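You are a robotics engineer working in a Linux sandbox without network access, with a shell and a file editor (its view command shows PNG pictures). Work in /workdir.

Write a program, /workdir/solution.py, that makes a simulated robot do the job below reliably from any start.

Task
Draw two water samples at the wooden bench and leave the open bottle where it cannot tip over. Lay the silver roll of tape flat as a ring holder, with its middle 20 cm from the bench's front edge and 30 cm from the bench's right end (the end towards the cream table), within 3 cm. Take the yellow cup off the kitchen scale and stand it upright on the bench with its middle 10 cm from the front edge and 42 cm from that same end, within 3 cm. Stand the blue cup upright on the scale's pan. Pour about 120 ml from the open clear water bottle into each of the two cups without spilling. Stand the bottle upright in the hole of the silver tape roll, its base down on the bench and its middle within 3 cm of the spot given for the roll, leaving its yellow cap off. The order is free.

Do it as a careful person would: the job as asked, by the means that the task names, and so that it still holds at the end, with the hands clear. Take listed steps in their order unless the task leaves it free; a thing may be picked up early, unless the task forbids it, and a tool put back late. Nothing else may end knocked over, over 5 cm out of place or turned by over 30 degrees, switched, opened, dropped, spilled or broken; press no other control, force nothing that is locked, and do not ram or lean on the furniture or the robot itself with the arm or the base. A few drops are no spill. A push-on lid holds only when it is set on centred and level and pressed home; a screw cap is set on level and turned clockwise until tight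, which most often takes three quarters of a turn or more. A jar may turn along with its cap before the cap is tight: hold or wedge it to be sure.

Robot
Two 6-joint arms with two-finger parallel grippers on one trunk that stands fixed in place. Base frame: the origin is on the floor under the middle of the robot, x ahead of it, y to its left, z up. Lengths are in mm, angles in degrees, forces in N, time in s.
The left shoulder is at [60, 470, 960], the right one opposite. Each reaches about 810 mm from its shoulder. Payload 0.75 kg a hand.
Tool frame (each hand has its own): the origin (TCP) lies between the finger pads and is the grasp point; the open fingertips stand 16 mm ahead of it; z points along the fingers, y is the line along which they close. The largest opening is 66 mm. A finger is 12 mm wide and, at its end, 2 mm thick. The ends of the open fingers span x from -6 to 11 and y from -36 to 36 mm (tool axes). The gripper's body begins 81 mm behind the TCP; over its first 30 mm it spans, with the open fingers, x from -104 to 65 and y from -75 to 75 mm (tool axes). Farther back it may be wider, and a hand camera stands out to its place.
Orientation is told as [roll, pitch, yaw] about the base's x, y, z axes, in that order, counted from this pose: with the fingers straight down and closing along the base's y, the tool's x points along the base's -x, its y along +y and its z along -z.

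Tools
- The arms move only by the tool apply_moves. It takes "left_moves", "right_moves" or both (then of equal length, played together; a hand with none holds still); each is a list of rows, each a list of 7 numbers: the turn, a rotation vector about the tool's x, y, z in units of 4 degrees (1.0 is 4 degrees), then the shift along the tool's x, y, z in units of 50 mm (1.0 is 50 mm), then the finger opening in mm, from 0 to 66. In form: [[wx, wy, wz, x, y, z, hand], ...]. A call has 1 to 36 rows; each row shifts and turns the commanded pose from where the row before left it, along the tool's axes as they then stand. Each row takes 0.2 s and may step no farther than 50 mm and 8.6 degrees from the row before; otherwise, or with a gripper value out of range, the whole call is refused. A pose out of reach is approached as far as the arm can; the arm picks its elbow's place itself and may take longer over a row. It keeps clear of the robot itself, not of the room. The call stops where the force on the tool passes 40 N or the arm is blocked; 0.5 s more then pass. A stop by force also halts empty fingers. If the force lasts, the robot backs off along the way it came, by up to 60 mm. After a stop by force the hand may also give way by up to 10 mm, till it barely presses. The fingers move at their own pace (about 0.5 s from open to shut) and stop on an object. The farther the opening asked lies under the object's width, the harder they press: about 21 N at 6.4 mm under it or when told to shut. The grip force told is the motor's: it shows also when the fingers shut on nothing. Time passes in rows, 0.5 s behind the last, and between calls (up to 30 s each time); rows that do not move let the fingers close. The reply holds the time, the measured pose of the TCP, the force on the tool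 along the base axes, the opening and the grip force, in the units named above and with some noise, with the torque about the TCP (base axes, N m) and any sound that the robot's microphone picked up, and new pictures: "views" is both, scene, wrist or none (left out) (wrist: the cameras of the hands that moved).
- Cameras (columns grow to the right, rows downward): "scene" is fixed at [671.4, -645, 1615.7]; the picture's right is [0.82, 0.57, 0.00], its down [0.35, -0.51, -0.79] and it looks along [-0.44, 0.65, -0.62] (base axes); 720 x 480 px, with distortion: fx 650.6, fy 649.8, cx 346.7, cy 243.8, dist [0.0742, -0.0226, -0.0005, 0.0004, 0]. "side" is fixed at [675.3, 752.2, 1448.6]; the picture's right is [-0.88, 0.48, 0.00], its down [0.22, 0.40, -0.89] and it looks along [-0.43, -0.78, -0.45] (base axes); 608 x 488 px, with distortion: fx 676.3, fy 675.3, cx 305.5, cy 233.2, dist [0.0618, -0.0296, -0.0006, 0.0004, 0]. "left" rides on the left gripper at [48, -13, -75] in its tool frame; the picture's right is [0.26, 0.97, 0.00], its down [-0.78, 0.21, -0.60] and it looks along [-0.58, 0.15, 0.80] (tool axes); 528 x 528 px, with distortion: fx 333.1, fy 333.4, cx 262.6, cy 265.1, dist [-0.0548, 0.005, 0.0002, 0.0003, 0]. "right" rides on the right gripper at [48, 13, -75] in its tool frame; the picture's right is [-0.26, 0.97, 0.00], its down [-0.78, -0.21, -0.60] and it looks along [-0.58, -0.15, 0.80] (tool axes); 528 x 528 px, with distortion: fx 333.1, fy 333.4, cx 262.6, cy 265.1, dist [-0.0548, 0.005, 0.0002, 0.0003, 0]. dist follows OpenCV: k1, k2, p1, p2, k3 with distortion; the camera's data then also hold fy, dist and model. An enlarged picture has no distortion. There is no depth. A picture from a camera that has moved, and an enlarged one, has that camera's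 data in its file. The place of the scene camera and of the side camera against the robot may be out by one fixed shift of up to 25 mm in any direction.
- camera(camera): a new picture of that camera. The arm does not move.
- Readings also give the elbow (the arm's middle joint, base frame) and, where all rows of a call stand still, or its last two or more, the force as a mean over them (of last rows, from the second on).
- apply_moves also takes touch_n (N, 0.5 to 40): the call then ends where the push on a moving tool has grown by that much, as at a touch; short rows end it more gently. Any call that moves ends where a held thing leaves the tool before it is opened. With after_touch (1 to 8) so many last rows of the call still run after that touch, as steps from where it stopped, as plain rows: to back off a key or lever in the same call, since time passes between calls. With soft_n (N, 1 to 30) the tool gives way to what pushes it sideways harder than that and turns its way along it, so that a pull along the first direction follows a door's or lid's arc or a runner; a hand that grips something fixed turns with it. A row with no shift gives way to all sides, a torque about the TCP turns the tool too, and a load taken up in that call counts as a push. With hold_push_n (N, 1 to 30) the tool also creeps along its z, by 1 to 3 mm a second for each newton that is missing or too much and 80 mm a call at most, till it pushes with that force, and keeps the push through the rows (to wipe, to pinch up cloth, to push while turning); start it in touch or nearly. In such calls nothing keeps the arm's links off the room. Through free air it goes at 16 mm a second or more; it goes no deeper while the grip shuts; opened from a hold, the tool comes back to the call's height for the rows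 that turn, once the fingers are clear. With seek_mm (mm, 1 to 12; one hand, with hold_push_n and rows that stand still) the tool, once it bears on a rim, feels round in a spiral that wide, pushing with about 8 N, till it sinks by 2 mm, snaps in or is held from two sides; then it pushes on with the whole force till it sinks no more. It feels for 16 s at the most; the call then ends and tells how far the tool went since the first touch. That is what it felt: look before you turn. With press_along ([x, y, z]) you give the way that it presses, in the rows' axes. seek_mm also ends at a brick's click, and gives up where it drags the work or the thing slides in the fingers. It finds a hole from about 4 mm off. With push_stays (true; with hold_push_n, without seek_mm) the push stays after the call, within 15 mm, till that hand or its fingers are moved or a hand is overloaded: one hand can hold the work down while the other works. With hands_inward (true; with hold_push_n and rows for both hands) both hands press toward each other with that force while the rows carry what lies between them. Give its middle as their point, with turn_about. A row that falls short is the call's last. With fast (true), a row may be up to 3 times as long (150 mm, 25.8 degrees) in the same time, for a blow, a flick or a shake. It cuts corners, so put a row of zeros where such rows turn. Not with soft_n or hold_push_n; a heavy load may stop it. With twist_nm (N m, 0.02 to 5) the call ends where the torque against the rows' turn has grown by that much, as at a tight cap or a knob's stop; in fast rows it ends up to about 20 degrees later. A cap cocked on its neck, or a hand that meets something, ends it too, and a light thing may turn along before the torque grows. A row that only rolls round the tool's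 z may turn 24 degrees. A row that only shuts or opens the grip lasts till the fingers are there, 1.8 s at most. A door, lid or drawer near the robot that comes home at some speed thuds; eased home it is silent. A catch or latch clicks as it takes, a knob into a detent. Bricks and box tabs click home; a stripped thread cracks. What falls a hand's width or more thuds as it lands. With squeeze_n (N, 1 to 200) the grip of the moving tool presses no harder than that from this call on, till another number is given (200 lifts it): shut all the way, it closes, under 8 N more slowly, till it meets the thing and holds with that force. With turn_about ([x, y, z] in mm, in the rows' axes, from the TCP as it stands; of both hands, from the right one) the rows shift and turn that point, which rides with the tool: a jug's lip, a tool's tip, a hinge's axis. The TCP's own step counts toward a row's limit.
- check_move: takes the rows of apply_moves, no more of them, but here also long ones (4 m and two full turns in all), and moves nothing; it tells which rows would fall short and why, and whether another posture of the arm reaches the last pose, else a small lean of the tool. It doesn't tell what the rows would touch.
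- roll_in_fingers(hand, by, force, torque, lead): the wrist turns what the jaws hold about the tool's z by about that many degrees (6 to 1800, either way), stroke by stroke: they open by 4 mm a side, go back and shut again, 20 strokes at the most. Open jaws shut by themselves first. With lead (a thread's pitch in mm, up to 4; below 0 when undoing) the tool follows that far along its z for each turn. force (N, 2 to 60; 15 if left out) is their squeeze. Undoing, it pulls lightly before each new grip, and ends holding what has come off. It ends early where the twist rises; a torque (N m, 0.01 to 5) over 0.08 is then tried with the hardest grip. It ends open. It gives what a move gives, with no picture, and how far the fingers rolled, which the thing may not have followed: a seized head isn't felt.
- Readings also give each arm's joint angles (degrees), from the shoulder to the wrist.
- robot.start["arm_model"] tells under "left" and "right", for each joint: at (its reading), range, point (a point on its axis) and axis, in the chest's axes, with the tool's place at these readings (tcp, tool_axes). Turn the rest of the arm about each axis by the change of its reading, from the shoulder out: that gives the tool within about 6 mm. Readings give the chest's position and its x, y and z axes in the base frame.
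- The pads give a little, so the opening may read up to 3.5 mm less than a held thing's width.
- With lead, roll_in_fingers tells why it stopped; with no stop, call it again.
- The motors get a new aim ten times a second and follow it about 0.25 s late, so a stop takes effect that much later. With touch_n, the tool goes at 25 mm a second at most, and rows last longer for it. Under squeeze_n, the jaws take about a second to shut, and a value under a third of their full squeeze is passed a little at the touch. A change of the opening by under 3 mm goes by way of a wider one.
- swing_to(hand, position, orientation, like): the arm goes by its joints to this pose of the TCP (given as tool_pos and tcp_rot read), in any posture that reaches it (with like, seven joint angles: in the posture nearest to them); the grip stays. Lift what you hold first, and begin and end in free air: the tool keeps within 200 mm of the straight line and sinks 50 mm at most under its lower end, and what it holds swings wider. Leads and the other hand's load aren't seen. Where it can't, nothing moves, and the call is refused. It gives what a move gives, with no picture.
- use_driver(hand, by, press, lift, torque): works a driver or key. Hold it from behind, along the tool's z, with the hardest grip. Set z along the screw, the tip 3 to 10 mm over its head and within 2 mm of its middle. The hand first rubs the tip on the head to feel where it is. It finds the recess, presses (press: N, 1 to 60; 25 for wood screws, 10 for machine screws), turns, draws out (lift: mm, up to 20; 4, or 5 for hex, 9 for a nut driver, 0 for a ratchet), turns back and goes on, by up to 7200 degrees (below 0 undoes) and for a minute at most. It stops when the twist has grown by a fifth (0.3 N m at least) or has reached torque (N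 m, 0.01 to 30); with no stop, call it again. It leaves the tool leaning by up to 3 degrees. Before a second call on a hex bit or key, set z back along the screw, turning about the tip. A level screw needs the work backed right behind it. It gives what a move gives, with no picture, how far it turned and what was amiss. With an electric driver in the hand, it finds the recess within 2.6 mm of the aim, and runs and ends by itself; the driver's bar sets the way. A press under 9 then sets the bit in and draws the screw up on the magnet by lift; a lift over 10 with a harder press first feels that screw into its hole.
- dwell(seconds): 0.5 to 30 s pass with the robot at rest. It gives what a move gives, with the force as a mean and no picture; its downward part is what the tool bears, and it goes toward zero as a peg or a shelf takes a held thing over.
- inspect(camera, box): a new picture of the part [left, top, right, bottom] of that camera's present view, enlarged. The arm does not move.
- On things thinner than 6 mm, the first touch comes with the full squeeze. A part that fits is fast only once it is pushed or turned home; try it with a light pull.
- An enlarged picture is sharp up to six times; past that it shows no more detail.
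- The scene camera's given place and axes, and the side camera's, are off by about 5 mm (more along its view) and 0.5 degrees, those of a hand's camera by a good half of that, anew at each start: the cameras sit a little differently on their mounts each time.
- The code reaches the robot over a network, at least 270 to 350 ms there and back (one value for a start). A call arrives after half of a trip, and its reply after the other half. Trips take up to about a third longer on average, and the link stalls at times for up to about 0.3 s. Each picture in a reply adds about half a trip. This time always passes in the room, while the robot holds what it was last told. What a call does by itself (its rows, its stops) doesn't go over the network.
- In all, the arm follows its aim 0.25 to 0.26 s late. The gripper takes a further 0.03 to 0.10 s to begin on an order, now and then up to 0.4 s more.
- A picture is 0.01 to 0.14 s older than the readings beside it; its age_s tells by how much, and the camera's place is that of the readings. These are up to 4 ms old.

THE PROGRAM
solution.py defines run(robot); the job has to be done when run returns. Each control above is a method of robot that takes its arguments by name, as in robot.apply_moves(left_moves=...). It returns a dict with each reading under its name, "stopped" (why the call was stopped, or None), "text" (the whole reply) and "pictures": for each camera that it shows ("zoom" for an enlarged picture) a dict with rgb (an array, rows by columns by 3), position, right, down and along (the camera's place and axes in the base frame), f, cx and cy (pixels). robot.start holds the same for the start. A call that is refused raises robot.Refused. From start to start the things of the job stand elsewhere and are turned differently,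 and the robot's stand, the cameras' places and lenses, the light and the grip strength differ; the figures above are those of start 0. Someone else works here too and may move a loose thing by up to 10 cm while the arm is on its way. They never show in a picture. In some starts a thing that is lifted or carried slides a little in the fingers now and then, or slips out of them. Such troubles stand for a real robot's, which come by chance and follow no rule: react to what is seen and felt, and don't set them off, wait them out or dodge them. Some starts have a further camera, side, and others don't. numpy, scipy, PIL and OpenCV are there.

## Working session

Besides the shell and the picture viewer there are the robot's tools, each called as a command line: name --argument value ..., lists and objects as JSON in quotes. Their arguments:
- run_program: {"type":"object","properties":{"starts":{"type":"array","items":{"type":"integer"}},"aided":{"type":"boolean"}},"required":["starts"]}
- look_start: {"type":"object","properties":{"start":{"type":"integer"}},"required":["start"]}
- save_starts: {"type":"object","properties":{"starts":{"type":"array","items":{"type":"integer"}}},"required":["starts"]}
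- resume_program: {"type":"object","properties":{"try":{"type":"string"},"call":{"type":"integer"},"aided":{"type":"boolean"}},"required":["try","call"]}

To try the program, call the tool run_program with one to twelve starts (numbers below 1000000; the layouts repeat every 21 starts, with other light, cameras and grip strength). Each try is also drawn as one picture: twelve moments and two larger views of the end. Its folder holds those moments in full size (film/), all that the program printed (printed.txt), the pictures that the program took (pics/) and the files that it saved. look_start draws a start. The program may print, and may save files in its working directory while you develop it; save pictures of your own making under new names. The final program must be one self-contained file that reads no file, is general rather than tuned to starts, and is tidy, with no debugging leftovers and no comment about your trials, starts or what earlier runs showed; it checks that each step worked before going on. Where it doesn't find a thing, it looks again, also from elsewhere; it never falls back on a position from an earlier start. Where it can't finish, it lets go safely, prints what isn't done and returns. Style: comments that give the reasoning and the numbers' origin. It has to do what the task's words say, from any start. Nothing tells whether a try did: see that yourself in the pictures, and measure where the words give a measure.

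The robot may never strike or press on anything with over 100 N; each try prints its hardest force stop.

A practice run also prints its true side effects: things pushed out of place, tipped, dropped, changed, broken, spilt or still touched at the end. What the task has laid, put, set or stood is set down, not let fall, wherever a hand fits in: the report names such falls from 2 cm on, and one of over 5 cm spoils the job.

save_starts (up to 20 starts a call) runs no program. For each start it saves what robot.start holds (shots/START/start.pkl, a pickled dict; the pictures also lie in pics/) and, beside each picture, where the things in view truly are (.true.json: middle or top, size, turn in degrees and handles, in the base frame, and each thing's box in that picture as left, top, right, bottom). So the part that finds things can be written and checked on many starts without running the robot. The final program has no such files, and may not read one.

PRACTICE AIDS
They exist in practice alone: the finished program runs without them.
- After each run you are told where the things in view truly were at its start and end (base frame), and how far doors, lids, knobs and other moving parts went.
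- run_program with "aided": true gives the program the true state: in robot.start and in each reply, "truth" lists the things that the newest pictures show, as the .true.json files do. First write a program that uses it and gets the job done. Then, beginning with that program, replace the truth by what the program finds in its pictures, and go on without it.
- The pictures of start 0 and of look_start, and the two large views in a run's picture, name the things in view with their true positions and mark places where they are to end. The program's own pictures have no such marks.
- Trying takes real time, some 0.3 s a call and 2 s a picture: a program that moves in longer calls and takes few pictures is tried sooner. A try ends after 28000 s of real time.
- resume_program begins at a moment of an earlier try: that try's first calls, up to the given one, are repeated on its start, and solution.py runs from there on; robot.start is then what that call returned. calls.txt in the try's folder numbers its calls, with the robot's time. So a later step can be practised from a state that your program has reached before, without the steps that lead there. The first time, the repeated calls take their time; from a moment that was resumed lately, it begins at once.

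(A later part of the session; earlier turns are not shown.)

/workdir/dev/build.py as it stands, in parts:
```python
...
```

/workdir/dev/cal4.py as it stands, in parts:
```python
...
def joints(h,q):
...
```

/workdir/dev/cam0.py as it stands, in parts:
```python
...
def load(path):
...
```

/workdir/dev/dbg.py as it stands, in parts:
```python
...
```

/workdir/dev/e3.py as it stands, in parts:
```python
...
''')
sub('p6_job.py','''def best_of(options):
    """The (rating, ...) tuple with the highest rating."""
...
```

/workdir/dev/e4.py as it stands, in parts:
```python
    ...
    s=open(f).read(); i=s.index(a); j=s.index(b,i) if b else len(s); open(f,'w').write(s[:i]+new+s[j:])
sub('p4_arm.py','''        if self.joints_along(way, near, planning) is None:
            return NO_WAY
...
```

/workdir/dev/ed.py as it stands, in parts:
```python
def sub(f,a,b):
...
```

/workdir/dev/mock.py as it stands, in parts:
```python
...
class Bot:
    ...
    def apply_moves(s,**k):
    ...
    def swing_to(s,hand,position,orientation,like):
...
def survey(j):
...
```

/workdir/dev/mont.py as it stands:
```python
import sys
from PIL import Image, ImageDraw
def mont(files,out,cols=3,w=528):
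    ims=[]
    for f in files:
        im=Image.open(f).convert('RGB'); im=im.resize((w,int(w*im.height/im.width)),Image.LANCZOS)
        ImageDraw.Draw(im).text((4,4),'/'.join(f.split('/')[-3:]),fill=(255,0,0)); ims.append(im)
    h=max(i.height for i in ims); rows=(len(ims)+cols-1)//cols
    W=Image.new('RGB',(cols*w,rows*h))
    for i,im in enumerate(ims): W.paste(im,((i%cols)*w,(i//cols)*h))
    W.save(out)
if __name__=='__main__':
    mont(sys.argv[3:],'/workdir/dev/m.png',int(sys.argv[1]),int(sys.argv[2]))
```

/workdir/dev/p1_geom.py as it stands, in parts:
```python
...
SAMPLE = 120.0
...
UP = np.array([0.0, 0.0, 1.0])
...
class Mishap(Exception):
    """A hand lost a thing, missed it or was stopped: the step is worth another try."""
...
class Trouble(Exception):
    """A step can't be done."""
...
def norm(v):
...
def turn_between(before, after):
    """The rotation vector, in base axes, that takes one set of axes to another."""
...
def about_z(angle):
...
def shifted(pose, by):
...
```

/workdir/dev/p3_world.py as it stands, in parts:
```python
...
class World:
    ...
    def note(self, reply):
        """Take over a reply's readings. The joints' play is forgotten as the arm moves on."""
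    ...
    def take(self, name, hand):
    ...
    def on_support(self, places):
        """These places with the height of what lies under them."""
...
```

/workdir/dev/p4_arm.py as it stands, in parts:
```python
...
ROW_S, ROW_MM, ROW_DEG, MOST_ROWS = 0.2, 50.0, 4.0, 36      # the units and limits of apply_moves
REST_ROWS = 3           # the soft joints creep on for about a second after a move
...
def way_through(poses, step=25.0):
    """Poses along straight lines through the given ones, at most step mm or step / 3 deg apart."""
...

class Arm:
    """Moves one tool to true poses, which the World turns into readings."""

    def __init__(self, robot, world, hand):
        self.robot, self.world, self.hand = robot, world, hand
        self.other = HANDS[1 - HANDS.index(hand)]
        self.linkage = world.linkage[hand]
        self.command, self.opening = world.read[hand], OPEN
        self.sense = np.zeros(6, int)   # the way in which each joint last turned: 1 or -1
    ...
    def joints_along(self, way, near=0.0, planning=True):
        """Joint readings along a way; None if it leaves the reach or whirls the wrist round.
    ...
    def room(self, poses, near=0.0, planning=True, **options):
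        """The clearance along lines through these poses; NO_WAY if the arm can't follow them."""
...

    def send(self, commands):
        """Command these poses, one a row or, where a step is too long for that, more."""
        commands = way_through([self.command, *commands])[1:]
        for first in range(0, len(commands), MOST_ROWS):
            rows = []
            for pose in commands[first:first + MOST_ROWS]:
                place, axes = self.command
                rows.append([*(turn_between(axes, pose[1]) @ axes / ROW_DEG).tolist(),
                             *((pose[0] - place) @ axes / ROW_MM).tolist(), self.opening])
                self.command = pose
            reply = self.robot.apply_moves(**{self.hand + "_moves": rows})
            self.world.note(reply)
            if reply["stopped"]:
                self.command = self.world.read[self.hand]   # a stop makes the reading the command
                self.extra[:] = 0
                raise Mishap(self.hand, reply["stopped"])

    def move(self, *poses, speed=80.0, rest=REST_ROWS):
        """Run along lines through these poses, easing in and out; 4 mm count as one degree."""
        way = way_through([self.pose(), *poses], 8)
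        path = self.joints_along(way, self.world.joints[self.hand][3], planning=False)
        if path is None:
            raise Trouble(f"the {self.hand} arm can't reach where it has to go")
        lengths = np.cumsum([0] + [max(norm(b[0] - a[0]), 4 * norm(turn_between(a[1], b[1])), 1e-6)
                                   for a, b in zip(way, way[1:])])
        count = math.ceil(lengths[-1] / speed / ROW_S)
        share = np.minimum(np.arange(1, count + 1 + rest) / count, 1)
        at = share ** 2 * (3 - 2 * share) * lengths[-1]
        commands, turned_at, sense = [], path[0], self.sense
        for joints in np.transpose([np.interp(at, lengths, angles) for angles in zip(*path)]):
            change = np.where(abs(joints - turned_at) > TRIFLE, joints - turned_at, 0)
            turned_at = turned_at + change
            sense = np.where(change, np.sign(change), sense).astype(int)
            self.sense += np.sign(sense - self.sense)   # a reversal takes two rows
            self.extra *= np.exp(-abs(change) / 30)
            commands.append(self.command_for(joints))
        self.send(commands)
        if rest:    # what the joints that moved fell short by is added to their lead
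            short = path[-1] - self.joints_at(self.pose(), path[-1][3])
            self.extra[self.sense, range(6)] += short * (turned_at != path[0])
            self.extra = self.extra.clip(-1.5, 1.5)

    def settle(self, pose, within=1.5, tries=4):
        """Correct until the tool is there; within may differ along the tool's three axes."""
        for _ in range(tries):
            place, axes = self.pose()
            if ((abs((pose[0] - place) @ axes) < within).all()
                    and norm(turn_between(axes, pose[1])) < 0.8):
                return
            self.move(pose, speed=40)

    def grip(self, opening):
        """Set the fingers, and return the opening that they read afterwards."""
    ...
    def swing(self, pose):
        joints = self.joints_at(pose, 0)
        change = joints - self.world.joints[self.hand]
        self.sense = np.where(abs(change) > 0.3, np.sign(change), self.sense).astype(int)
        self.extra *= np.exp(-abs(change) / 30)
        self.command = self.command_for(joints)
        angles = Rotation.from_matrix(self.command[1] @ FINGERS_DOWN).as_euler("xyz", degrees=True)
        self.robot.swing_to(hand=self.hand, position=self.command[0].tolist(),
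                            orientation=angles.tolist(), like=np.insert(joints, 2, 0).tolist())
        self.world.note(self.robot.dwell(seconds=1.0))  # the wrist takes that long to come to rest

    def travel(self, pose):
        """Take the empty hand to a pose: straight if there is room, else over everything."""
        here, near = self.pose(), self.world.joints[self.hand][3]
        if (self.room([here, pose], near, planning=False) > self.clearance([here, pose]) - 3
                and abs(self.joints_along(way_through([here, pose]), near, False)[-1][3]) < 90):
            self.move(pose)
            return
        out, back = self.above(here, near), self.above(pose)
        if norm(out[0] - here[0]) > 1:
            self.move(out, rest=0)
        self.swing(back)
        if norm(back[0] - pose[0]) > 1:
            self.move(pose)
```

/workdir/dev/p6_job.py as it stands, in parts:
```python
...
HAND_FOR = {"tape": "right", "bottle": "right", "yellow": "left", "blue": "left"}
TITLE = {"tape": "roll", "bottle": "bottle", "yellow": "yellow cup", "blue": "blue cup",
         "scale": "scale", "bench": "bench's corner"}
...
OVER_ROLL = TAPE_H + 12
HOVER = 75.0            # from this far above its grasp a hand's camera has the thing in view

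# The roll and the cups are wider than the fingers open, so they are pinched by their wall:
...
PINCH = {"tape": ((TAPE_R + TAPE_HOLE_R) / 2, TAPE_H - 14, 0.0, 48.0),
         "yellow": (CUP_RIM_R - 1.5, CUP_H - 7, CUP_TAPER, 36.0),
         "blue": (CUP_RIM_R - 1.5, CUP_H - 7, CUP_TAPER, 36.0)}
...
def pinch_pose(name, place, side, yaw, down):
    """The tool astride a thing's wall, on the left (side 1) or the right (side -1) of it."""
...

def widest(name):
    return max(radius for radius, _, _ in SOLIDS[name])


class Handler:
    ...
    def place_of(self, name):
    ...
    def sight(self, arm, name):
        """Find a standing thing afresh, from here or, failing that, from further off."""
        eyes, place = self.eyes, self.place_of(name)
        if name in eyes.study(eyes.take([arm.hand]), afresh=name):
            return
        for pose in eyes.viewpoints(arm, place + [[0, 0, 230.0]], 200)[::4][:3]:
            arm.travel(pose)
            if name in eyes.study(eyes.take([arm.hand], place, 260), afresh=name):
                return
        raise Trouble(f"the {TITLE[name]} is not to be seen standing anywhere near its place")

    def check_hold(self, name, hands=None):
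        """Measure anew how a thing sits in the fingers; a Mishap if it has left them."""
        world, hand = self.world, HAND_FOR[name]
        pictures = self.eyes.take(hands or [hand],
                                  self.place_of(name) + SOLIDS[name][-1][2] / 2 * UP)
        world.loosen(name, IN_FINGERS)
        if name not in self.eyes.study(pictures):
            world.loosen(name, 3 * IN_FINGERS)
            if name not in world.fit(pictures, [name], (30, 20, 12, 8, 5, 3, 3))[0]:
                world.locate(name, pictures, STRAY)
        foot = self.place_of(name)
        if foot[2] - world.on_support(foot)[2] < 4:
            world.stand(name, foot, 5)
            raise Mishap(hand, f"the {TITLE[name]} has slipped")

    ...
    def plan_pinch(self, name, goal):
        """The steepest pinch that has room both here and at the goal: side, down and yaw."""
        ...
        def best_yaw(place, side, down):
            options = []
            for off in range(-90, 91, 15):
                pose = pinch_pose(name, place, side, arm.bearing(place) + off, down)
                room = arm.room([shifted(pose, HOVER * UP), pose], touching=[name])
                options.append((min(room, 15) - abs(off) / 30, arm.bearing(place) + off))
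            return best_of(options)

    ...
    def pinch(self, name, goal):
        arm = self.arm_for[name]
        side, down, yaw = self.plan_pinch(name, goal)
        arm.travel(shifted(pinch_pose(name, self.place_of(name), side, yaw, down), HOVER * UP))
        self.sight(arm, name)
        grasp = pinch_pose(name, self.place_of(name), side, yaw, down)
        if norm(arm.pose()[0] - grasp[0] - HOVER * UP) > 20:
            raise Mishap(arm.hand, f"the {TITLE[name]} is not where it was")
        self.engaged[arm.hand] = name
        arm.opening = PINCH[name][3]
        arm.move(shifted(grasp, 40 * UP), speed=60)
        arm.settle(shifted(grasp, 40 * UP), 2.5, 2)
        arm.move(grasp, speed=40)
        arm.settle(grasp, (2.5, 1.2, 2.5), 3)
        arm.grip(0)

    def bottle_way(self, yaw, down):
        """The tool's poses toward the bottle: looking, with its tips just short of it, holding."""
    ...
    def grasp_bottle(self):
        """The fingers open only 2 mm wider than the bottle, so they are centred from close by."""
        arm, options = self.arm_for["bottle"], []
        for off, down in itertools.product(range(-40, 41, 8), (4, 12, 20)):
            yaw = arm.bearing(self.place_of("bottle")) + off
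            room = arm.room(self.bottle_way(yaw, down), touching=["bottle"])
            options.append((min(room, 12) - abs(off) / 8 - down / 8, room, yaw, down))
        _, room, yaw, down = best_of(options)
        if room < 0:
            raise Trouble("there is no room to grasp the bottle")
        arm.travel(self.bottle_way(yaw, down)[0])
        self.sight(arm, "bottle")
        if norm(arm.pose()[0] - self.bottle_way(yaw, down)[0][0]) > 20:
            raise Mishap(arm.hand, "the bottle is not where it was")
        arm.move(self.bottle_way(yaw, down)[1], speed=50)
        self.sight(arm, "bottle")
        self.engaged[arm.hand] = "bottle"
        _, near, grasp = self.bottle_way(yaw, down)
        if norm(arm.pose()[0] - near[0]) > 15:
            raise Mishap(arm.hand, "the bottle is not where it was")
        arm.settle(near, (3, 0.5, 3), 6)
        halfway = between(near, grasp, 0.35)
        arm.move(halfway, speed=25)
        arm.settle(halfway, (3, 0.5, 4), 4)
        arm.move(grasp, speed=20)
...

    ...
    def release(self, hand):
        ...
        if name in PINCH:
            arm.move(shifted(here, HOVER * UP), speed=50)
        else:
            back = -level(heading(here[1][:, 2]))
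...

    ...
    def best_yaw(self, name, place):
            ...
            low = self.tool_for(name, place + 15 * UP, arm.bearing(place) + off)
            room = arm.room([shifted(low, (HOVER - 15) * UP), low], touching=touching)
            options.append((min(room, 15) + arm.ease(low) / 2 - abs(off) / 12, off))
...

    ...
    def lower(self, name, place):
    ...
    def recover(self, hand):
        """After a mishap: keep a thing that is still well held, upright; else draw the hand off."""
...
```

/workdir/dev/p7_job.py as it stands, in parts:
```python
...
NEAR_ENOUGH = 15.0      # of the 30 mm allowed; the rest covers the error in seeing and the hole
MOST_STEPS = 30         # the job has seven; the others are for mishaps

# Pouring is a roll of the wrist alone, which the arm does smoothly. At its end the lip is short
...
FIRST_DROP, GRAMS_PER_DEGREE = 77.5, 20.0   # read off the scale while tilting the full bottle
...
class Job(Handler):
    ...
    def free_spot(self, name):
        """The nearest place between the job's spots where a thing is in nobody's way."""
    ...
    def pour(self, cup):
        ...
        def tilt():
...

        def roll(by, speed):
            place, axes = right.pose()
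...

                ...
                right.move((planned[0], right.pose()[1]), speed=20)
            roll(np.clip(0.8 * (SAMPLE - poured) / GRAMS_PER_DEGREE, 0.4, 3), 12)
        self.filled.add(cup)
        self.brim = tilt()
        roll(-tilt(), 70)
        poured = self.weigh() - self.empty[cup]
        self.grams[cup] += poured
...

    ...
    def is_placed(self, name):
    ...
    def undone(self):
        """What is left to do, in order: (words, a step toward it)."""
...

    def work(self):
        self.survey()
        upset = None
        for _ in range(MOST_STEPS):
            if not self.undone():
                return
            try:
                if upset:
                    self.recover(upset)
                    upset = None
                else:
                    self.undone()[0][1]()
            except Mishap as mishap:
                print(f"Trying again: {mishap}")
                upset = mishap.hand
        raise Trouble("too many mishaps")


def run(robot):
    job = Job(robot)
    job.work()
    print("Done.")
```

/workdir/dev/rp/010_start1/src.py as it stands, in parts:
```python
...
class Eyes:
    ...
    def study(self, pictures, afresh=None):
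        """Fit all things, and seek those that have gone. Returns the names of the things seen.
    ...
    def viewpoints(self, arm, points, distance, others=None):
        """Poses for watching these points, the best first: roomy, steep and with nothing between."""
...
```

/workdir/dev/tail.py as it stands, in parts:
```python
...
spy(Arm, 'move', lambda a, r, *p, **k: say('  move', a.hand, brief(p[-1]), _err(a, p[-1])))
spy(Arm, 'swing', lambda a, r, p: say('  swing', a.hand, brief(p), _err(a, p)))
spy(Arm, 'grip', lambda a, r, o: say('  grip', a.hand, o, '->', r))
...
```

View /workdir/dev/m.png

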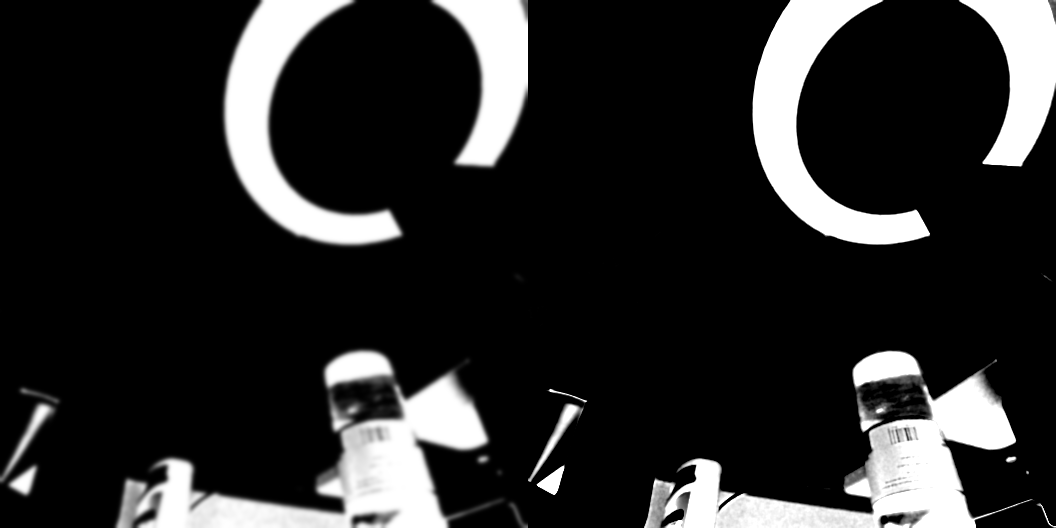

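```bash
cd /workdir; ls runs/011_start2/ov | grep -E "^1(0[5-9]|1[0-5])" | tr '\n' ' '; ls runs/011_start6/ov | grep -E "^1(1[0-9]|3[5-9]|4[01])" | tr '\n' ' '; sed -n 136,143p runs/011_start2/log.txt | cut -c1-200; sed -n 128,186p runs/011_start6/log.txt | cut -c1-200; python3 dev/mont.py 3 520 runs/011_start0/ov/116_left.jpg runs/011_start2/ov/111_left.jpg runs/011_start6/ov/137_left.jpg
```

```text
105_left.jpg 106_right.jpg 111_left.jpg 113_scene.jpg 114_side.jpg 115_left.jpg 110_left.jpg 112_scene.jpg 113_side.jpg 114_left.jpg 116_left.jpg 135_left.jpg 137_left.jpg 139_scene.jpg 140_side.jpg 141_left.jpg 111   221s   fit [left] seen tape,bottle  
111   221s   search yellow 0.25 [451.2  20.  918. ]
111   221s   fit [left] seen  yellow=[450.8  20.  918. ] 
112   226s   move left [ 398.  103. 1210.]y-49d40 err[-0.4 -0.4  0.6] 0.2deg q[45  0 75  6 58 -4] F10
115   226s   fit [left,scene,side] seen tape,blue,bottle,scale,bench  
115   226s   search yellow 0.45 [451.6  19.8 918. ]
115   226s   fit [left,scene,side] seen yellow yellow=[451.8  20.  918. ] 
115   226s MISHAP left the yellow cup is not where it was
107   212s   move right [ 499. -187. 1001.]y33d6 err[-3.4  4.   0.1] 1.1deg q[ 34  13 125  -5 -43   1] F7
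108   213s   move right [ 497. -184. 1001.]y33d5 err[-3.3 -0.2 -0.1] 0.4deg q[ 34  13 125  -5 -44   1] F8
108   213s >> put yellow [397.4 -72.5 900. ]
108   213s >> release left
108   213s >> pinch yellow [397.4 -72.5 900. ]
108   213s   plan_pinch -> [-1,50,-42.16]
109   218s   move left [ 476.   47. 1086.]y-37d50 err[-0.5 -2.1 -1.7] 0.5deg q[47 20 65 -4 53  8] F24
110   218s   fit [left] seen tape,bottle  
110   218s   search yellow 0.30 [494.9  77.2 918. ]
110   218s   fit [left] seen  yellow=[495.2  76.9 918. ] 
111   222s   move left [ 438.  151. 1204.]y-42d40 err[ 3.6 -0.8  0.5] 1.1deg q[38 -3 79  8 53 -3] F19
114   222s   fit [left,scene,side] seen tape,blue,bottle,scale,bench  
114   222s   search yellow 0.50 [494.9  77.6 918. ]
114   222s   fit [left,scene,side] seen yellow yellow=[495.1  77.6 918. ] 
114   222s MISHAP left the yellow cup is not where it was
114   222s >> recover left
114   222s >> release left
114   222s >> put yellow [397.6 -71.1 900. ]
114   222s >> release left
114   222s >> pinch yellow [397.6 -71.1 900. ]
114   222s   plan_pinch -> [-1,50,-42.05]
115   231s   move left [ 476.   48. 1086.]y-37d50 err[-1.9  0.4 -1.3] 0.6deg q[47 21 65 -4 53  8] F24
116   231s   fit [left] seen tape,bottle  
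116   231s   search yellow 0.29 [495.   77.6 918. ]
116   231s   fit [left] seen yellow yellow=[495.5  76.5 918. ] 
117   234s   move left [ 477.   47. 1050.]y-37d50 err[ 0.2 -1.2  1. ] 0.3deg q[47 21 72 -5 47  9] F8
118   237s   move left [ 477.   47. 1010.]y-37d50 err[ 0.6 -1.5  0.5] 0.6deg q[47 22 77 -6 40 10] F7
119   238s   move left [ 477.   47. 1010.]y-37d50 err[1.1 0.1 2.2] 0.2deg q[47 22 78 -6 40 11] F22
120   240s   grip left 0 -> 5.5
120   240s   best_yaw -> -58.04
121   243s   move left [ 477.   47. 1025.]y-36d50 err[-1.   1.  -1.4] 0.2deg q[47 21 76 -6 42 11] F10
124   243s   fit [left,scene,side] seen tape,yellow,blue,bottle,scale,bench  yellow@[61.3 21.  70. ] foot[497.3  70.2 935.9] lean4.6
124   243s   route -> [[ 479.   48. 1027.]y-36d49,[ 429.  -22. 1027.]y-44d51,[ 378.  -93. 1027.]y-52d54,[ 378.  -93. 1007.]y-52d54]
125   251s   move left [ 378.  -93. 1007.]y-52d54 err[-3.  -0.3 -6.8] 0.3deg q[62 36 51 -3 55  7] F17
128   251s   fit [left,scene,side] seen tape,yellow,blue,bottle,scale,bench  yellow@[60.8 21.4 70.1] foot[398.  -71.2 924.3] lean0.5
129   256s   move left [ 378.  -93. 1007.]y-52d54 err[-0.6 -1.1  0.5] 0.2deg q[62 36 52 -3 54  7] F9
129   256s >> lower yellow [397.6 -71.1 900. ]
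130   258s   move left [378. -93. 994.]y-52d54 err[ 1.7 -0.5  1.8] 0.5deg q[62 36 54 -3 52  8] F9
131   260s   move left [378. -93. 989.]y-52d54 err[-1.1  0.4 -0.4] 0.4deg q[62 36 55 -3 51  7] F11
131   260s >> release left
132   262s   grip left 36.0 -> 36.0
133   265s   move left [ 378.  -93. 1065.]y-51d53 err[-0.8 -1.5 -2. ] 0.4deg q[62 40 34 -2 69  5] F35
134   267s   grip left 66.0 -> 65.9
135   267s   fit [left] seen tape,bottle  
135   267s   search yellow 0.32 [398.7 -71.8 900. ]
135   267s   fit [left] seen yellow yellow=[399.3 -71.7 900. ] 
135   267s >> put blue [515.5  78.4 918. ]
135   267s >> release left
135   267s >> pinch blue [515.5  78.4 918. ]
135   267s   plan_pinch -> [1,58,-58.28]
136   273s   move left [ 361.   50. 1068.]y-65d58 err[-1.1 -0.3 -0.4] 0.6deg q[51 10 81 14 56 -7] F20
137   273s   fit [left] seen tape,yellow,bottle,scale  
137   273s   search blue 0.29 [328.8  35.4 900. ]
137   273s   fit [left] seen  blue=[329.4  35.  900. ] 
138   278s   move left [ 304.  108. 1208.]y-58d55 err[0.4 2.  1.2] 0.5deg q[54 -4 72  6 75 -1] F9
141   278s   fit [left,scene,side] seen tape,yellow,bottle,scale,bench  
141   278s   search blue 0.60 [328.8  35.3 900. ]
141   278s   fit [left,scene,side] seen blue blue=[328.8  35.5 900. ] 
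141   278s MISHAP left the blue cup is not where it was
```

View /workdir/dev/m.png

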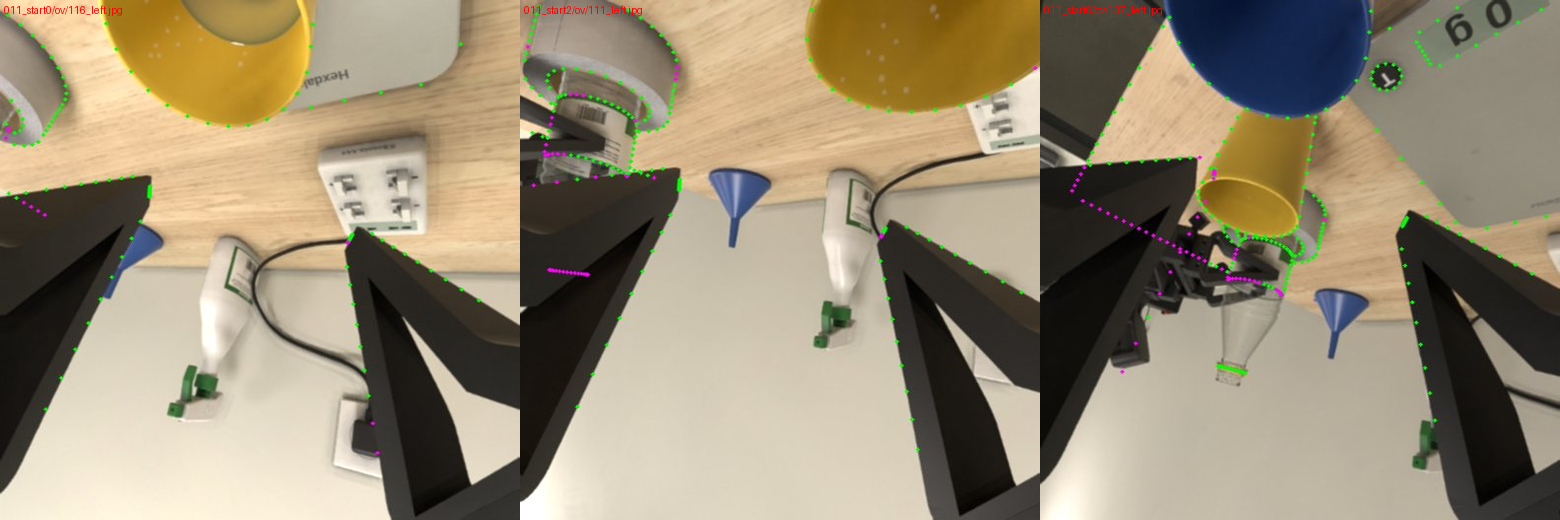

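```bash
cd /workdir/dev; cat ed.py; cat > e5.py <<'EOF'
import sys; sys.path.insert(0,'/workdir/dev')
from ed import sub
def cut(f,a,b,new):
    s=open(f).read(); i=s.index(a); j=s.index(b,i) if b else len(s)
    open(f,'w').write(s[:i]+new+s[j:])
f='p6_job.py'
sub(f,"HOVER = 75.0            # from this far above its grasp a hand's camera has the thing in view\n",
      "HOVER = 42.0            # this far above a pinch the fingertips are clear of the wall\n")
sub(f,'''def widest(name):''','''def pinch_way(pinch):
    """The tool's poses toward a pinch: with the thing in view, over its wall, astride it."""
    over = shifted(pinch, HOVER * UP)
    return shifted(over, -50 * pinch[1][:, 2]), over, pinch


def widest(name):''')
cut(f,'''        eyes, place = self.eyes, self.place_of(name)
''','''        raise Trouble(f"the {TITLE[name]} is not to be seen''','''        eyes, place = self.eyes, self.place_of(name)

        def look():
            return name in eyes.study(eyes.take([arm.hand], place + 60 * UP, 220), afresh=name)

        if look():
            return
        for pose in eyes.viewpoints(arm, place + [[0, 0, 230.0]], 200)[::4][:3]:
            arm.travel(pose)
            if look():
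                return
''')
sub(f,'''    def check_hold(self, name, hands=None):''','''    def approach(self, name, pose):
        """Take a hand close to a thing, and see that nobody has moved the thing meanwhile."""
        arm, expected = self.arm_for[name], self.place_of(name)
        arm.travel(pose)
        self.sight(arm, name)
        if norm(self.place_of(name) - expected) > 15:
            raise Mishap(arm.hand, f"the {TITLE[name]} is not where it was")
        if norm(arm.pose()[0] - pose[0]) > 30:      # it had to look from elsewhere
            arm.travel(pose)

    def check_hold(self, name, hands=None):''')
sub(f,"room = arm.room([shifted(pose, HOVER * UP), pose], touching=[name])","room = arm.room(pinch_way(pose), touching=[name])")
cut(f,'''        side, down, yaw = self.plan_pinch(name, goal)
''','''        arm.move(grasp, speed=40)
''','''        side, down, yaw = self.plan_pinch(name, goal)

        def way():
            return pinch_way(pinch_pose(name, self.place_of(name), side, yaw, down))

        self.approach(name, way()[0])
        self.approach(name, way()[1])
        _, over, grasp = way()
        self.engaged[arm.hand] = name
        arm.opening = PINCH[name][3]
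        arm.move(over, speed=40)
        arm.settle(over, 2.5, 2)
''')
cut(f,'''        arm.travel(self.bottle_way(yaw, down)[0])
''','''        arm.settle(near, (3, 0.5, 3), 6)
''','''        self.approach("bottle", self.bottle_way(yaw, down)[0])
        arm.move(self.bottle_way(yaw, down)[1], speed=50)
        self.sight(arm, "bottle")
        self.engaged[arm.hand] = "bottle"
        _, near, grasp = self.bottle_way(yaw, down)
        if norm(arm.pose()[0] - near[0]) > 15:
            raise Mishap(arm.hand, "the bottle is not where it was")
''')
sub(f,"            arm.move(shifted(here, HOVER * UP), speed=50)\n","            arm.move(*pinch_way(here)[1::-1], speed=50)\n")
sub(f,"arm.room([shifted(low, (HOVER - 15) * UP), low], touching=touching)","arm.room([shifted(low, HOVER * UP), low], touching=touching)")
EOF
python3 e5.py; cat mock.py
```

```text
def sub(f,a,b):
    s=open('/workdir/dev/'+f).read(); assert s.count(a)==1,(f,a,s.count(a)); open('/workdir/dev/'+f,'w').write(s.replace(a,b))
#!/usr/bin/env python3
"""mock.py FIRST LAST [SEED]: the job's planning on a perfect kinematic robot; SEED moves a thing by up to 100 mm first"""
import sys,pickle,json,time,build,traceback
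exec(build.source()); exec('def truth'+open('t_init.py').read().split('def truth')[1].split("if __name__")[0])
np.set_printoptions(precision=0,suppress=True,linewidth=200)
SAG[:]=0;FRICTION[:]=0;DRAG[:]=0
class Bot:
    class Refused(Exception): pass
    def __init__(s,st):
        s.start=st; s.lk={h:Linkage(st,h) for h in HANDS}; s.p={h:read_pose(st,h) for h in HANDS}; s.q={h:np.array(st[h+'_joint angles'])[Linkage.JOINTS] for h in HANDS}; s.o={h:66 for h in HANDS}; s.t=0; s.n=0; s.worst={}
    def reply(s):
        r={'stopped':None,'time_s':s.t}; s.n+=1
        for h in HANDS:
            r[h+'_joint angles']=np.insert(s.q[h],2,0); r[h+'_tool_pos']=s.p[h][0]; r[h+'_opening']=s.o[h]
            r[h+'_tcp_rot']=Rotation.from_matrix(s.p[h][1]@FINGERS_DOWN).as_euler('xyz',degrees=True)
        return r
    def apply_moves(s,**k):
        (h,rows),=[(n[:-6],v) for n,v in k.items() if n.endswith('_moves')]; assert 1<=len(rows)<=36; way=[]
        for row in rows:
            assert norm(np.array(row[:3]))*4<=8.6 and norm(np.array(row[3:6]))<=1
            p,R=s.p[h]; s.p[h]=p+R@np.array(row[3:6])*50,R@turn(np.array(row[:3])*4); s.q[h]=s.lk[h].inverse(s.p[h],s.q[h][3]); s.t+=.2; way.append(s.p[h])
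            s.o[h]=max(row[6],{'bottle':59.5,'tape':19}.get(J.engaged.get(h),0))
        eng=J.engaged.get(h); c=J.arms[h].clearance(way[::2]+way[-1:],touching=[eng]+(['tape'] if eng=='bottle' and norm((J.place_of('bottle')-J.place_of('tape'))[:2])<5 else []),opening=s.o[h])
        if eng in J.world.holder and min(w[0][2] for w in way)-J.arms[h].pose()[0][2]+J.place_of(eng)[2]-J.world.on_support(J.place_of(eng))[2]<12: c=99
        if c<5: s.worst[STEP]=min(s.worst.get(STEP,99),round(c))
        return s.reply()
    def swing_to(s,hand,position,orientation,like):
        s.p[hand]=np.array(position),Rotation.from_euler('xyz',orientation,degrees=True).as_matrix()@FINGERS_DOWN; s.q[hand]=s.lk[hand].inverse(s.p[hand],like[4]); s.t+=4; OUT.append('S'+hand[0]); return s.reply()
    def dwell(s,seconds): s.t+=seconds; return s.reply()
Eyes.take=lambda s,*a,**k:[]
Eyes.study=lambda s,*a,**k:list(s.world.poses())
World.fit=lambda s,*a,**k:(list(s.poses()),[])
World.picture=lambda s,c,d:None
def survey(j):
    for n in WANTED: j.world.put(n,(T[n].astype(float),np.eye(3)),np.zeros(6))
    for h,p,y in SURVEY[:3]: j.arms[h].swing((np.array(p,float),aim(y,88)))
    OUT.clear()
Job.survey=survey
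def weigh(j):
    j.most=max(getattr(j,'most',77.5),lean(j.world.pose('bottle')[1])); return int(45+20*(j.most-77.5))
Job.weigh=weigh
def tag(cls,name,after=None):
    f=getattr(cls,name)
    def g(s,*a,**k):
        global STEP
        if not after: STEP=name+(':'+a[0] if a else ''); OUT.append('|'+(a[0] if name=='put' else name))
        r=f(s,*a,**k)
        if after: after(s,r,*a)
        return r
    setattr(cls,name,g)
for n in('put','pour','holster','withdraw'): tag(Job,n)
tag(Job,'plan_pinch',lambda j,r,n,g:OUT.append(f'{r[0]},{r[1]},{r[2]:.0f}'))
tag(Job,'carry',lambda j,r,n,*a:OUT.append('y{:.0f}e{:.0f}w{:.0f}'.format(heading(j.arm_for[n].pose()[1][:,1])-90,*j.world.joints[HAND_FOR[n]][[2,4]])))
tag(Job,'watch',lambda j,r,*a:OUT.append(f'W{len(j.lookouts)}'))
_print=print; print=lambda *a:OUT.append(a[0]) if 'holds' not in a[0] and 'Done' not in a[0] else None
for s in range(int(sys.argv[1]),int(sys.argv[2])):
    st=pickle.load(open(f'/workdir/shots/{s%21}/start.pkl','rb')); T=truth(s); OUT=[]; STEP=''; t0=time.time(); moved=''
    if len(sys.argv)>3:
        rng=np.random.default_rng(int(sys.argv[3])*1000+s)
        while True:
            n=rng.choice(['tape','bottle','blue']); p=T[n]+rng.uniform(50,100)*level(rng.uniform(0,360))
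            if all(norm((p-T[o])[:2])>widest(n)+widest(o)+8 for o in LOOSE if o!=n) and p[0]>T['bench'][0]+widest(n) and (abs(p-T['scale'])[:2]>np.add(SCALE_HALF,widest(n))).any(): break
        T[n]=p; moved=f'{n}{(p-T["bench"])[:2]}'
    bot=Bot(st); J=Job(bot)
    try: J.work()
    except Trouble as e: OUT.append('TROUBLE '+str(e)+' '+'>'.join(f.name for f in traceback.extract_tb(e.__traceback__) if f.name!='g')+str(J.world.joints))
    except Exception: OUT.append(traceback.format_exc()[-500:])
    _print(s,T['bench'][:2],moved,' '.join(OUT),bot.worst,f'{bot.t:.0f}s {bot.n}c cpu{time.time()-t0:.0f}',flush=True)
```

```bash
cd /workdir/dev; cat >> ed.py <<'EOF'
def cut(f,a,b,new):
    f='/workdir/dev/'+f; s=open(f).read(); assert s.count(a)==1,(f,a,s.count(a)); i=s.index(a); j=s.index(b,i) if b else len(s)
    open(f,'w').write(s[:i]+new+s[j:])
EOF
cat > e6.py <<'EOF'
import sys; sys.path.insert(0,'/workdir/dev')
from ed import sub,cut
f='p6_job.py'
cut(f,'''    def approach(self, name, pose):''','''    def check_hold(''','''    def approach(self, name, way):
        """Bring a hand up to a thing in two stages, looking whether somebody has moved it.

        way() gives the poses toward the thing, for its place as it is known by then.
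        """
        arm = self.arm_for[name]
        for stage in range(2):
            expected = self.place_of(name)
            arm.travel(way()[stage])
            self.sight(arm, name)
            if norm(self.place_of(name) - expected) > 15:
                raise Mishap(arm.hand, f"the {TITLE[name]} is not where it was")
        if norm(arm.pose()[0] - way()[1][0]) > 30:      # it had to look from elsewhere
            arm.travel(way()[1])
        self.engaged[arm.hand] = name
        return way()[1:]

''')
cut(f,'''
        def way():
            return pinch_way(''','''        arm.move(grasp, speed=40)
''','''        over, grasp = self.approach(
            name, lambda: pinch_way(pinch_pose(name, self.place_of(name), side, yaw, down)))
        arm.grip(PINCH[name][3])
        arm.settle(over, 2.5, 2)
''')
cut(f,'''        self.approach("bottle", self.bottle_way(yaw, down)[0])
''','''        arm.settle(near, (3, 0.5, 3), 6)
''','''        near, grasp = self.approach("bottle", lambda: self.bottle_way(yaw, down))
''')
f='p4_arm.py'
cut(f,'''    def move(self, *poses''','''        commands, turned_at''','''    def move(self, *poses, speed=80.0, rest=REST_ROWS):
        """Run along lines through these poses; for the speed, 4 mm count as one degree."""
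        way = way_through([self.pose(), *poses], 8)
        path = self.joints_along(way, self.world.joints[self.hand][3], planning=False)
        if path is None:
            raise Trouble(f"the {self.hand} arm can't reach where it has to go")
        lengths = np.cumsum([0] + [max(norm(b[0] - a[0]), 4 * norm(turn_between(a[1], b[1])), 1e-6)
                                   for a, b in zip(way, way[1:])])
        at = eased(lengths[-1] / speed, rest) * lengths[-1]
''')
sub(f,'''class Arm:''','''def eased(seconds, rest=REST_ROWS):
    """For each row the share of a move that is done by then, starting and stopping gently."""
    count = max(math.ceil(seconds / ROW_S), 1)
    share = np.minimum(np.arange(1, count + 1 + rest) / count, 1)
    return share ** 2 * (3 - 2 * share)


class Arm:''')
sub(f,'''    def settle(self''','''    def roll(self, by, speed):
        """Turn the last joint alone; the others keep their commands and so stay as they are."""
        place, axes = self.command
        self.sense[5] = np.sign(by * self.linkage.sign[5])
        self.send([(place, axes @ about_z(by * share)) for share in eased(abs(by) / speed)])

    def settle(self''')
f='p7_job.py'
cut(f,'''        def roll(by, speed):''','''        while True:''','''        right.roll(tilt() - self.brim + 2, 7.5)
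''')
sub(f,"            roll(np.clip(0.8 * (SAMPLE - poured) / GRAMS_PER_DEGREE, 0.4, 3), 12)","            right.roll(-np.clip(0.8 * (SAMPLE - poured) / GRAMS_PER_DEGREE, 0.4, 3), 3)")
sub(f,"        roll(-tilt(), 70)\n","        right.roll(tilt(), 18)\n")
cut(f,'''    def work(self):''',None,'''    def work(self):
        self.survey()
        upset, mishaps = None, 0
        for _ in range(MOST_STEPS):
            if not self.undone():
                return
            try:
                if upset:
                    self.recover(upset)
                    upset = None
                else:
                    self.undone()[0][1]()
            except Mishap as mishap:
                upset, mishaps = mishap.hand, mishaps + 1
                if mishaps > MOST_MISHAPS:
                    break
                print(f"Going back a step: {mishap}.")
        raise Trouble("there were too many mishaps")

    def give_up(self):
        """Set down what the hands hold, and take them away. What can't be set down is kept."""
        def set_down(name):
            if self.world.load[HAND_FOR[name]]:
                self.lower(name, self.world.on_support(self.place_of(name)))

        for name in list(self.world.holder):
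            if self.world.load[HAND_FOR[name]]:
                attempt(self.recover, HAND_FOR[name])
                if name == "bottle" and self.is_placed("tape"):
                    attempt(self.holster)
            if self.world.load[HAND_FOR[name]] and not attempt(self.put, name, self.free_spot(name)):
                attempt(set_down, name)
        for hand, arm in self.arms.items():
            if self.world.load[hand]:
                print(f"The {hand} hand still holds the {TITLE[self.engaged[hand]]}.")
            elif attempt(self.release, hand) or hand not in self.engaged:
                attempt(arm.travel, self.home[hand])


def attempt(step, *arguments):
    """Whether a step went through; if not, the reason is printed."""
    try:
        step(*arguments)
        return True
    except (Mishap, Trouble) as reason:
        print(f"Stopped: {reason}.")
        return False


def run(robot):
    job = Job(robot)
    if not attempt(job.work):
        job.give_up()
    left = [words for words, _ in job.undone()]
    print("Not done: " + "; ".join(left) + "." if left else "The job is done.")
''')
sub(f,'''MOST_STEPS = 30         # the job has seven; the others are for mishaps
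''','''MOST_STEPS, MOST_MISHAPS = 30, 10   # the job has seven steps; the others are for mishaps
''')
f='p4_arm.py'
sub(f,'''            reply = self.robot.apply_moves(**{self.hand + "_moves": rows})
            self.world.note(reply)
''','''            reply = self.order(self.robot.apply_moves, **{self.hand + "_moves": rows})
''')
sub(f,'''    def send(self, commands):''','''    def order(self, control, **arguments):
        """Call one of the robot's controls; a Mishap if it is stopped on its way."""
        try:
            reply = control(**arguments)
        except self.robot.Refused as refusal:
            self.command = self.world.read[self.hand]
            raise Trouble(f"the {self.hand} arm refused to move: {refusal}") from refusal
        self.world.note(reply)
        if reply["stopped"]:
            self.command = self.world.read[self.hand]   # a stop makes the reading the command
            self.extra[:] = 0
            raise Mishap(self.hand, reply["stopped"])

    def send(self, commands):''')
cut(f,'''            reply = self.order(''','''    def move(self''','''            self.order(self.robot.apply_moves, **{self.hand + "_moves": rows})

''')
cut(f,'''        self.robot.swing_to(hand''','''    def travel(''','''        self.order(self.robot.swing_to, hand=self.hand, position=self.command[0].tolist(),
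                   orientation=angles.tolist(), like=np.insert(joints, 2, 0).tolist())
        self.order(self.robot.dwell, seconds=1.0)   # the wrist takes that long to come to rest

''')
EOF
python3 e6.py; sed -i "s/'swing', lambda a, r, p: say/'roll', lambda a, r, by, sp: say('  roll', round(by,2), 'q', a.world.joints[a.hand], a.pose()[0]))\nspy(Arm, 'swing', lambda a, r, p: say/" tail.py; nproc; time (for a in 0 3 6 9 12 15 18; do python3 mock.py $a $((a+3)) > /tmp/mock$a.txt & done; wait); cat /tmp/mock{0,3,6,9,12,15,18}.txt | cut -c1-330
```

```text
2
0 [ 298. -450.]  |tape -1,88,43 y28e54w86 |pour Sr W16 y25e74w-31 |holster W3 y36e118w-31 |yellow 1,66,-39 y-40e53w68 |blue 1,66,-54 y-37e56w70 |pour W16 y20e70w-34 |holster W3 y36e118w-32 |withdraw Sr {} 196s 90c cpu37
1 [ 298. -450.]  |tape -1,88,44 y28e54w86 |pour Sr W16 y33e72w-22 |holster W4 y36e118w-31 |yellow 1,66,-39 y-40e53w68 |blue 1,66,-54 y-37e56w70 |pour W16 y20e70w-34 |holster W3 y36e118w-32 |withdraw Sr {} 198s 90c cpu38
2 [ 248. -550.]  |tape -1,88,32 y30e82w73 |pour Sr W14 y52e89w-30 |holster W1 y30e133w-35 |yellow 1,42,-49 y-72e53w43 |blue 1,58,-64 y-48e56w61 |pour W14 y46e87w-26 |holster W1 y30e134w-36 |withdraw Sr {} 202s 91c cpu50
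3 [ 248. -500.]  |tape -1,88,47 y35e78w76 |pour Sr W16 y34e94w-29 |holster W2 y35e133w-35 |yellow 1,58,-46 y-62e53w60 |blue 1,66,-62 y-44e59w69 |pour W15 y17e92w-43 |holster W1 y35e133w-35 |withdraw {} 196s 88c cpu39
4 [ 248. -500.]  |tape -1,88,48 y35e78w76 |pour Sr W16 y34e94w-29 |holster W2 y35e133w-35 |yellow 1,58,-46 y-62e53w60 |blue 1,66,-62 y-44e59w69 |pour W15 y37e88w-24 |holster W3 y35e133w-35 |withdraw {} 196s 87c cpu40
5 [ 298. -450.]  |tape -1,88,43 y28e54w86 |pour Sr W15 y13e74w-46 |holster W2 y36e118w-31 |yellow 1,66,-39 y-40e53w68 |blue 1,66,-54 y-37e56w70 |pour W16 y20e70w-34 |holster W3 y36e118w-32 |withdraw Sr {} 195s 90c cpu46
6 [ 298. -500.]  |tape -1,88,38 y32e63w82 |pour Sr W14 y19e88w-38 |holster W1 y32e124w-33 |yellow -1,50,-42 y-58e55w49 |blue 1,58,-58 y-41e56w61 |pour W14 y18e83w-37 |holster W1 y32e124w-33 |withdraw Sr {} 193s 90c cpu38
7 [ 298. -500.]  |tape -1,88,36 y32e63w82 |pour Sr W14 y39e81w-21 |holster W2 y32e124w-33 |yellow -1,50,-42 y-58e55w49 |blue 1,58,-58 y-41e56w61 |pour W14 y22e83w-32 |holster W1 y32e124w-33 |withdraw Sr {} 197s 90c cpu40
8 [ 248. -450.]  |tape -1,88,53 y40e68w80 |pour Sr W18 y37e82w-25 |holster W4 y40e126w-34 |yellow 1,66,-42 y-60e60w67 |blue 1,75,-58 y-41e59w79 |pour W17 y35e77w-22 |holster W4 y40e127w-34 |withdraw Sr {} 199s 90c cpu47
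9 [ 248. -500.]  |tape -1,88,44 y35e78w76 |pour Sr W16 y38e92w-27 |holster W3 y35e132w-35 |yellow 1,58,-46 y-62e53w60 |blue 1,66,-62 y-44e59w69 |pour W15 y41e86w-22 |holster W3 y35e133w-35 |withdraw {} 196s 87c cpu39
10 [ 298. -450.]  |tape -1,88,45 y28e54w86 |pour Sr W16 y33e72w-22 |holster W4 y36e118w-31 |yellow 1,66,-39 y-40e53w68 |blue 1,66,-54 y-37e56w70 |pour W16 y20e70w-34 |holster W3 y36e118w-32 |withdraw Sr {} 199s 90c cpu39
11 [ 298. -500.]  |tape -1,88,39 y32e63w82 |pour Sr W14 y15e87w-43 |holster W1 y32e124w-33 |yellow 1,50,-42 y-58e55w49 |blue 1,58,-58 y-41e55w61 |pour W14 y30e80w-23 |holster W2 y32e124w-33 |withdraw Sr {} 195s 90c cpu48
12 [ 248. -450.]  |tape -1,88,43 y40e68w80 |pour Sr W18 y25e84w-38 |holster W2 y40e126w-33 |yellow 1,66,-42 y-60e60w67 |blue 1,75,-59 y-41e59w79 |pour W17 y35e77w-22 |holster W4 y40e126w-34 |withdraw Sr {} 195s 90c cpu39
13 [ 248. -500.]  |tape -1,88,46 y35e78w76 |pour Sr W16 y42e90w-25 |holster W3 y35e132w-35 |yellow 1,58,-46 y-62e53w60 |blue 1,66,-63 y-44e59w69 |pour W15 y25e92w-34 |holster W2 y35e133w-35 |withdraw {} 195s 88c cpu39
14 [ 248. -500.]  |tape -1,88,42 y35e78w76 |pour Sr W16 y34e94w-29 |holster W2 y35e132w-35 |yellow 1,58,-46 y-62e53w60 |blue 1,66,-63 y-44e59w69 |pour W15 y53e76w-22 |holster W4 y35e133w-35 |withdraw {} 197s 87c cpu47
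15 [ 298. -450.]  |tape -1,88,44 y28e54w86 |pour Sr W15 y13e74w-46 |holster W2 y36e118w-31 |yellow 1,66,-39 y-40e53w68 |blue 1,66,-52 y-37e56w70 |pour W16 y20e70w-34 |holster W3 y36e118w-32 |withdraw Sr {} 197s 90c cpu37
16 [ 298. -450.]  |tape -1,88,48 y28e54w86 |pour Sr W15 y13e74w-46 |holster W2 y36e118w-31 |yellow 1,66,-39 y-40e53w68 |blue 1,66,-52 y-37e56w70 |pour W15 y20e70w-34 |holster W3 y36e118w-32 |withdraw Sr {} 199s 90c cpu39
17 [ 298. -500.]  |tape -1,88,39 y32e63w82 |pour Sr W14 y11e87w-48 |holster W1 y32e124w-33 |yellow -1,50,-42 y-58e55w49 |blue 1,58,-58 y-41e56w61 |pour W14 y26e82w-27 |holster W1 y32e124w-33 |withdraw Sr {} 197s 91c cpu47
18 [ 248. -450.]  |tape -1,88,49 y40e68w80 |pour Sr W18 y25e84w-38 |holster W2 y40e126w-33 |yellow 1,66,-42 y-60e60w67 |blue 1,75,-58 y-41e59w79 |pour W17 y19e80w-41 |holster W2 y40e126w-34 |withdraw Sr {} 198s 91c cpu39
19 [ 248. -450.]  |tape -1,88,48 y40e68w80 |pour Sr W18 y33e83w-29 |holster W4 y40e126w-33 |yellow 1,66,-42 y-60e60w67 |blue 1,75,-59 y-41e59w79 |pour W17 y23e80w-36 |holster Sl W3 y40e126w-34 |withdraw Sr {} 204s 94c cpu43
20 [ 298. -450.]  |tape -1,88,43 y28e54w86 |pour Sr W15 y13e74w-46 |holster W2 y36e118w-31 |yellow 1,66,-39 y-40e53w68 |blue 1,66,-53 y-37e56w70 |pour W15 y20e70w-34 |holster W3 y36e118w-32 |withdraw Sr {} 197s 90c cpu45
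real	2m10.045s
user	3m52.294s
sys	0m1.337s
```

```bash
cd /workdir/dev; python3 build.py
```

```text
1934 lines
```

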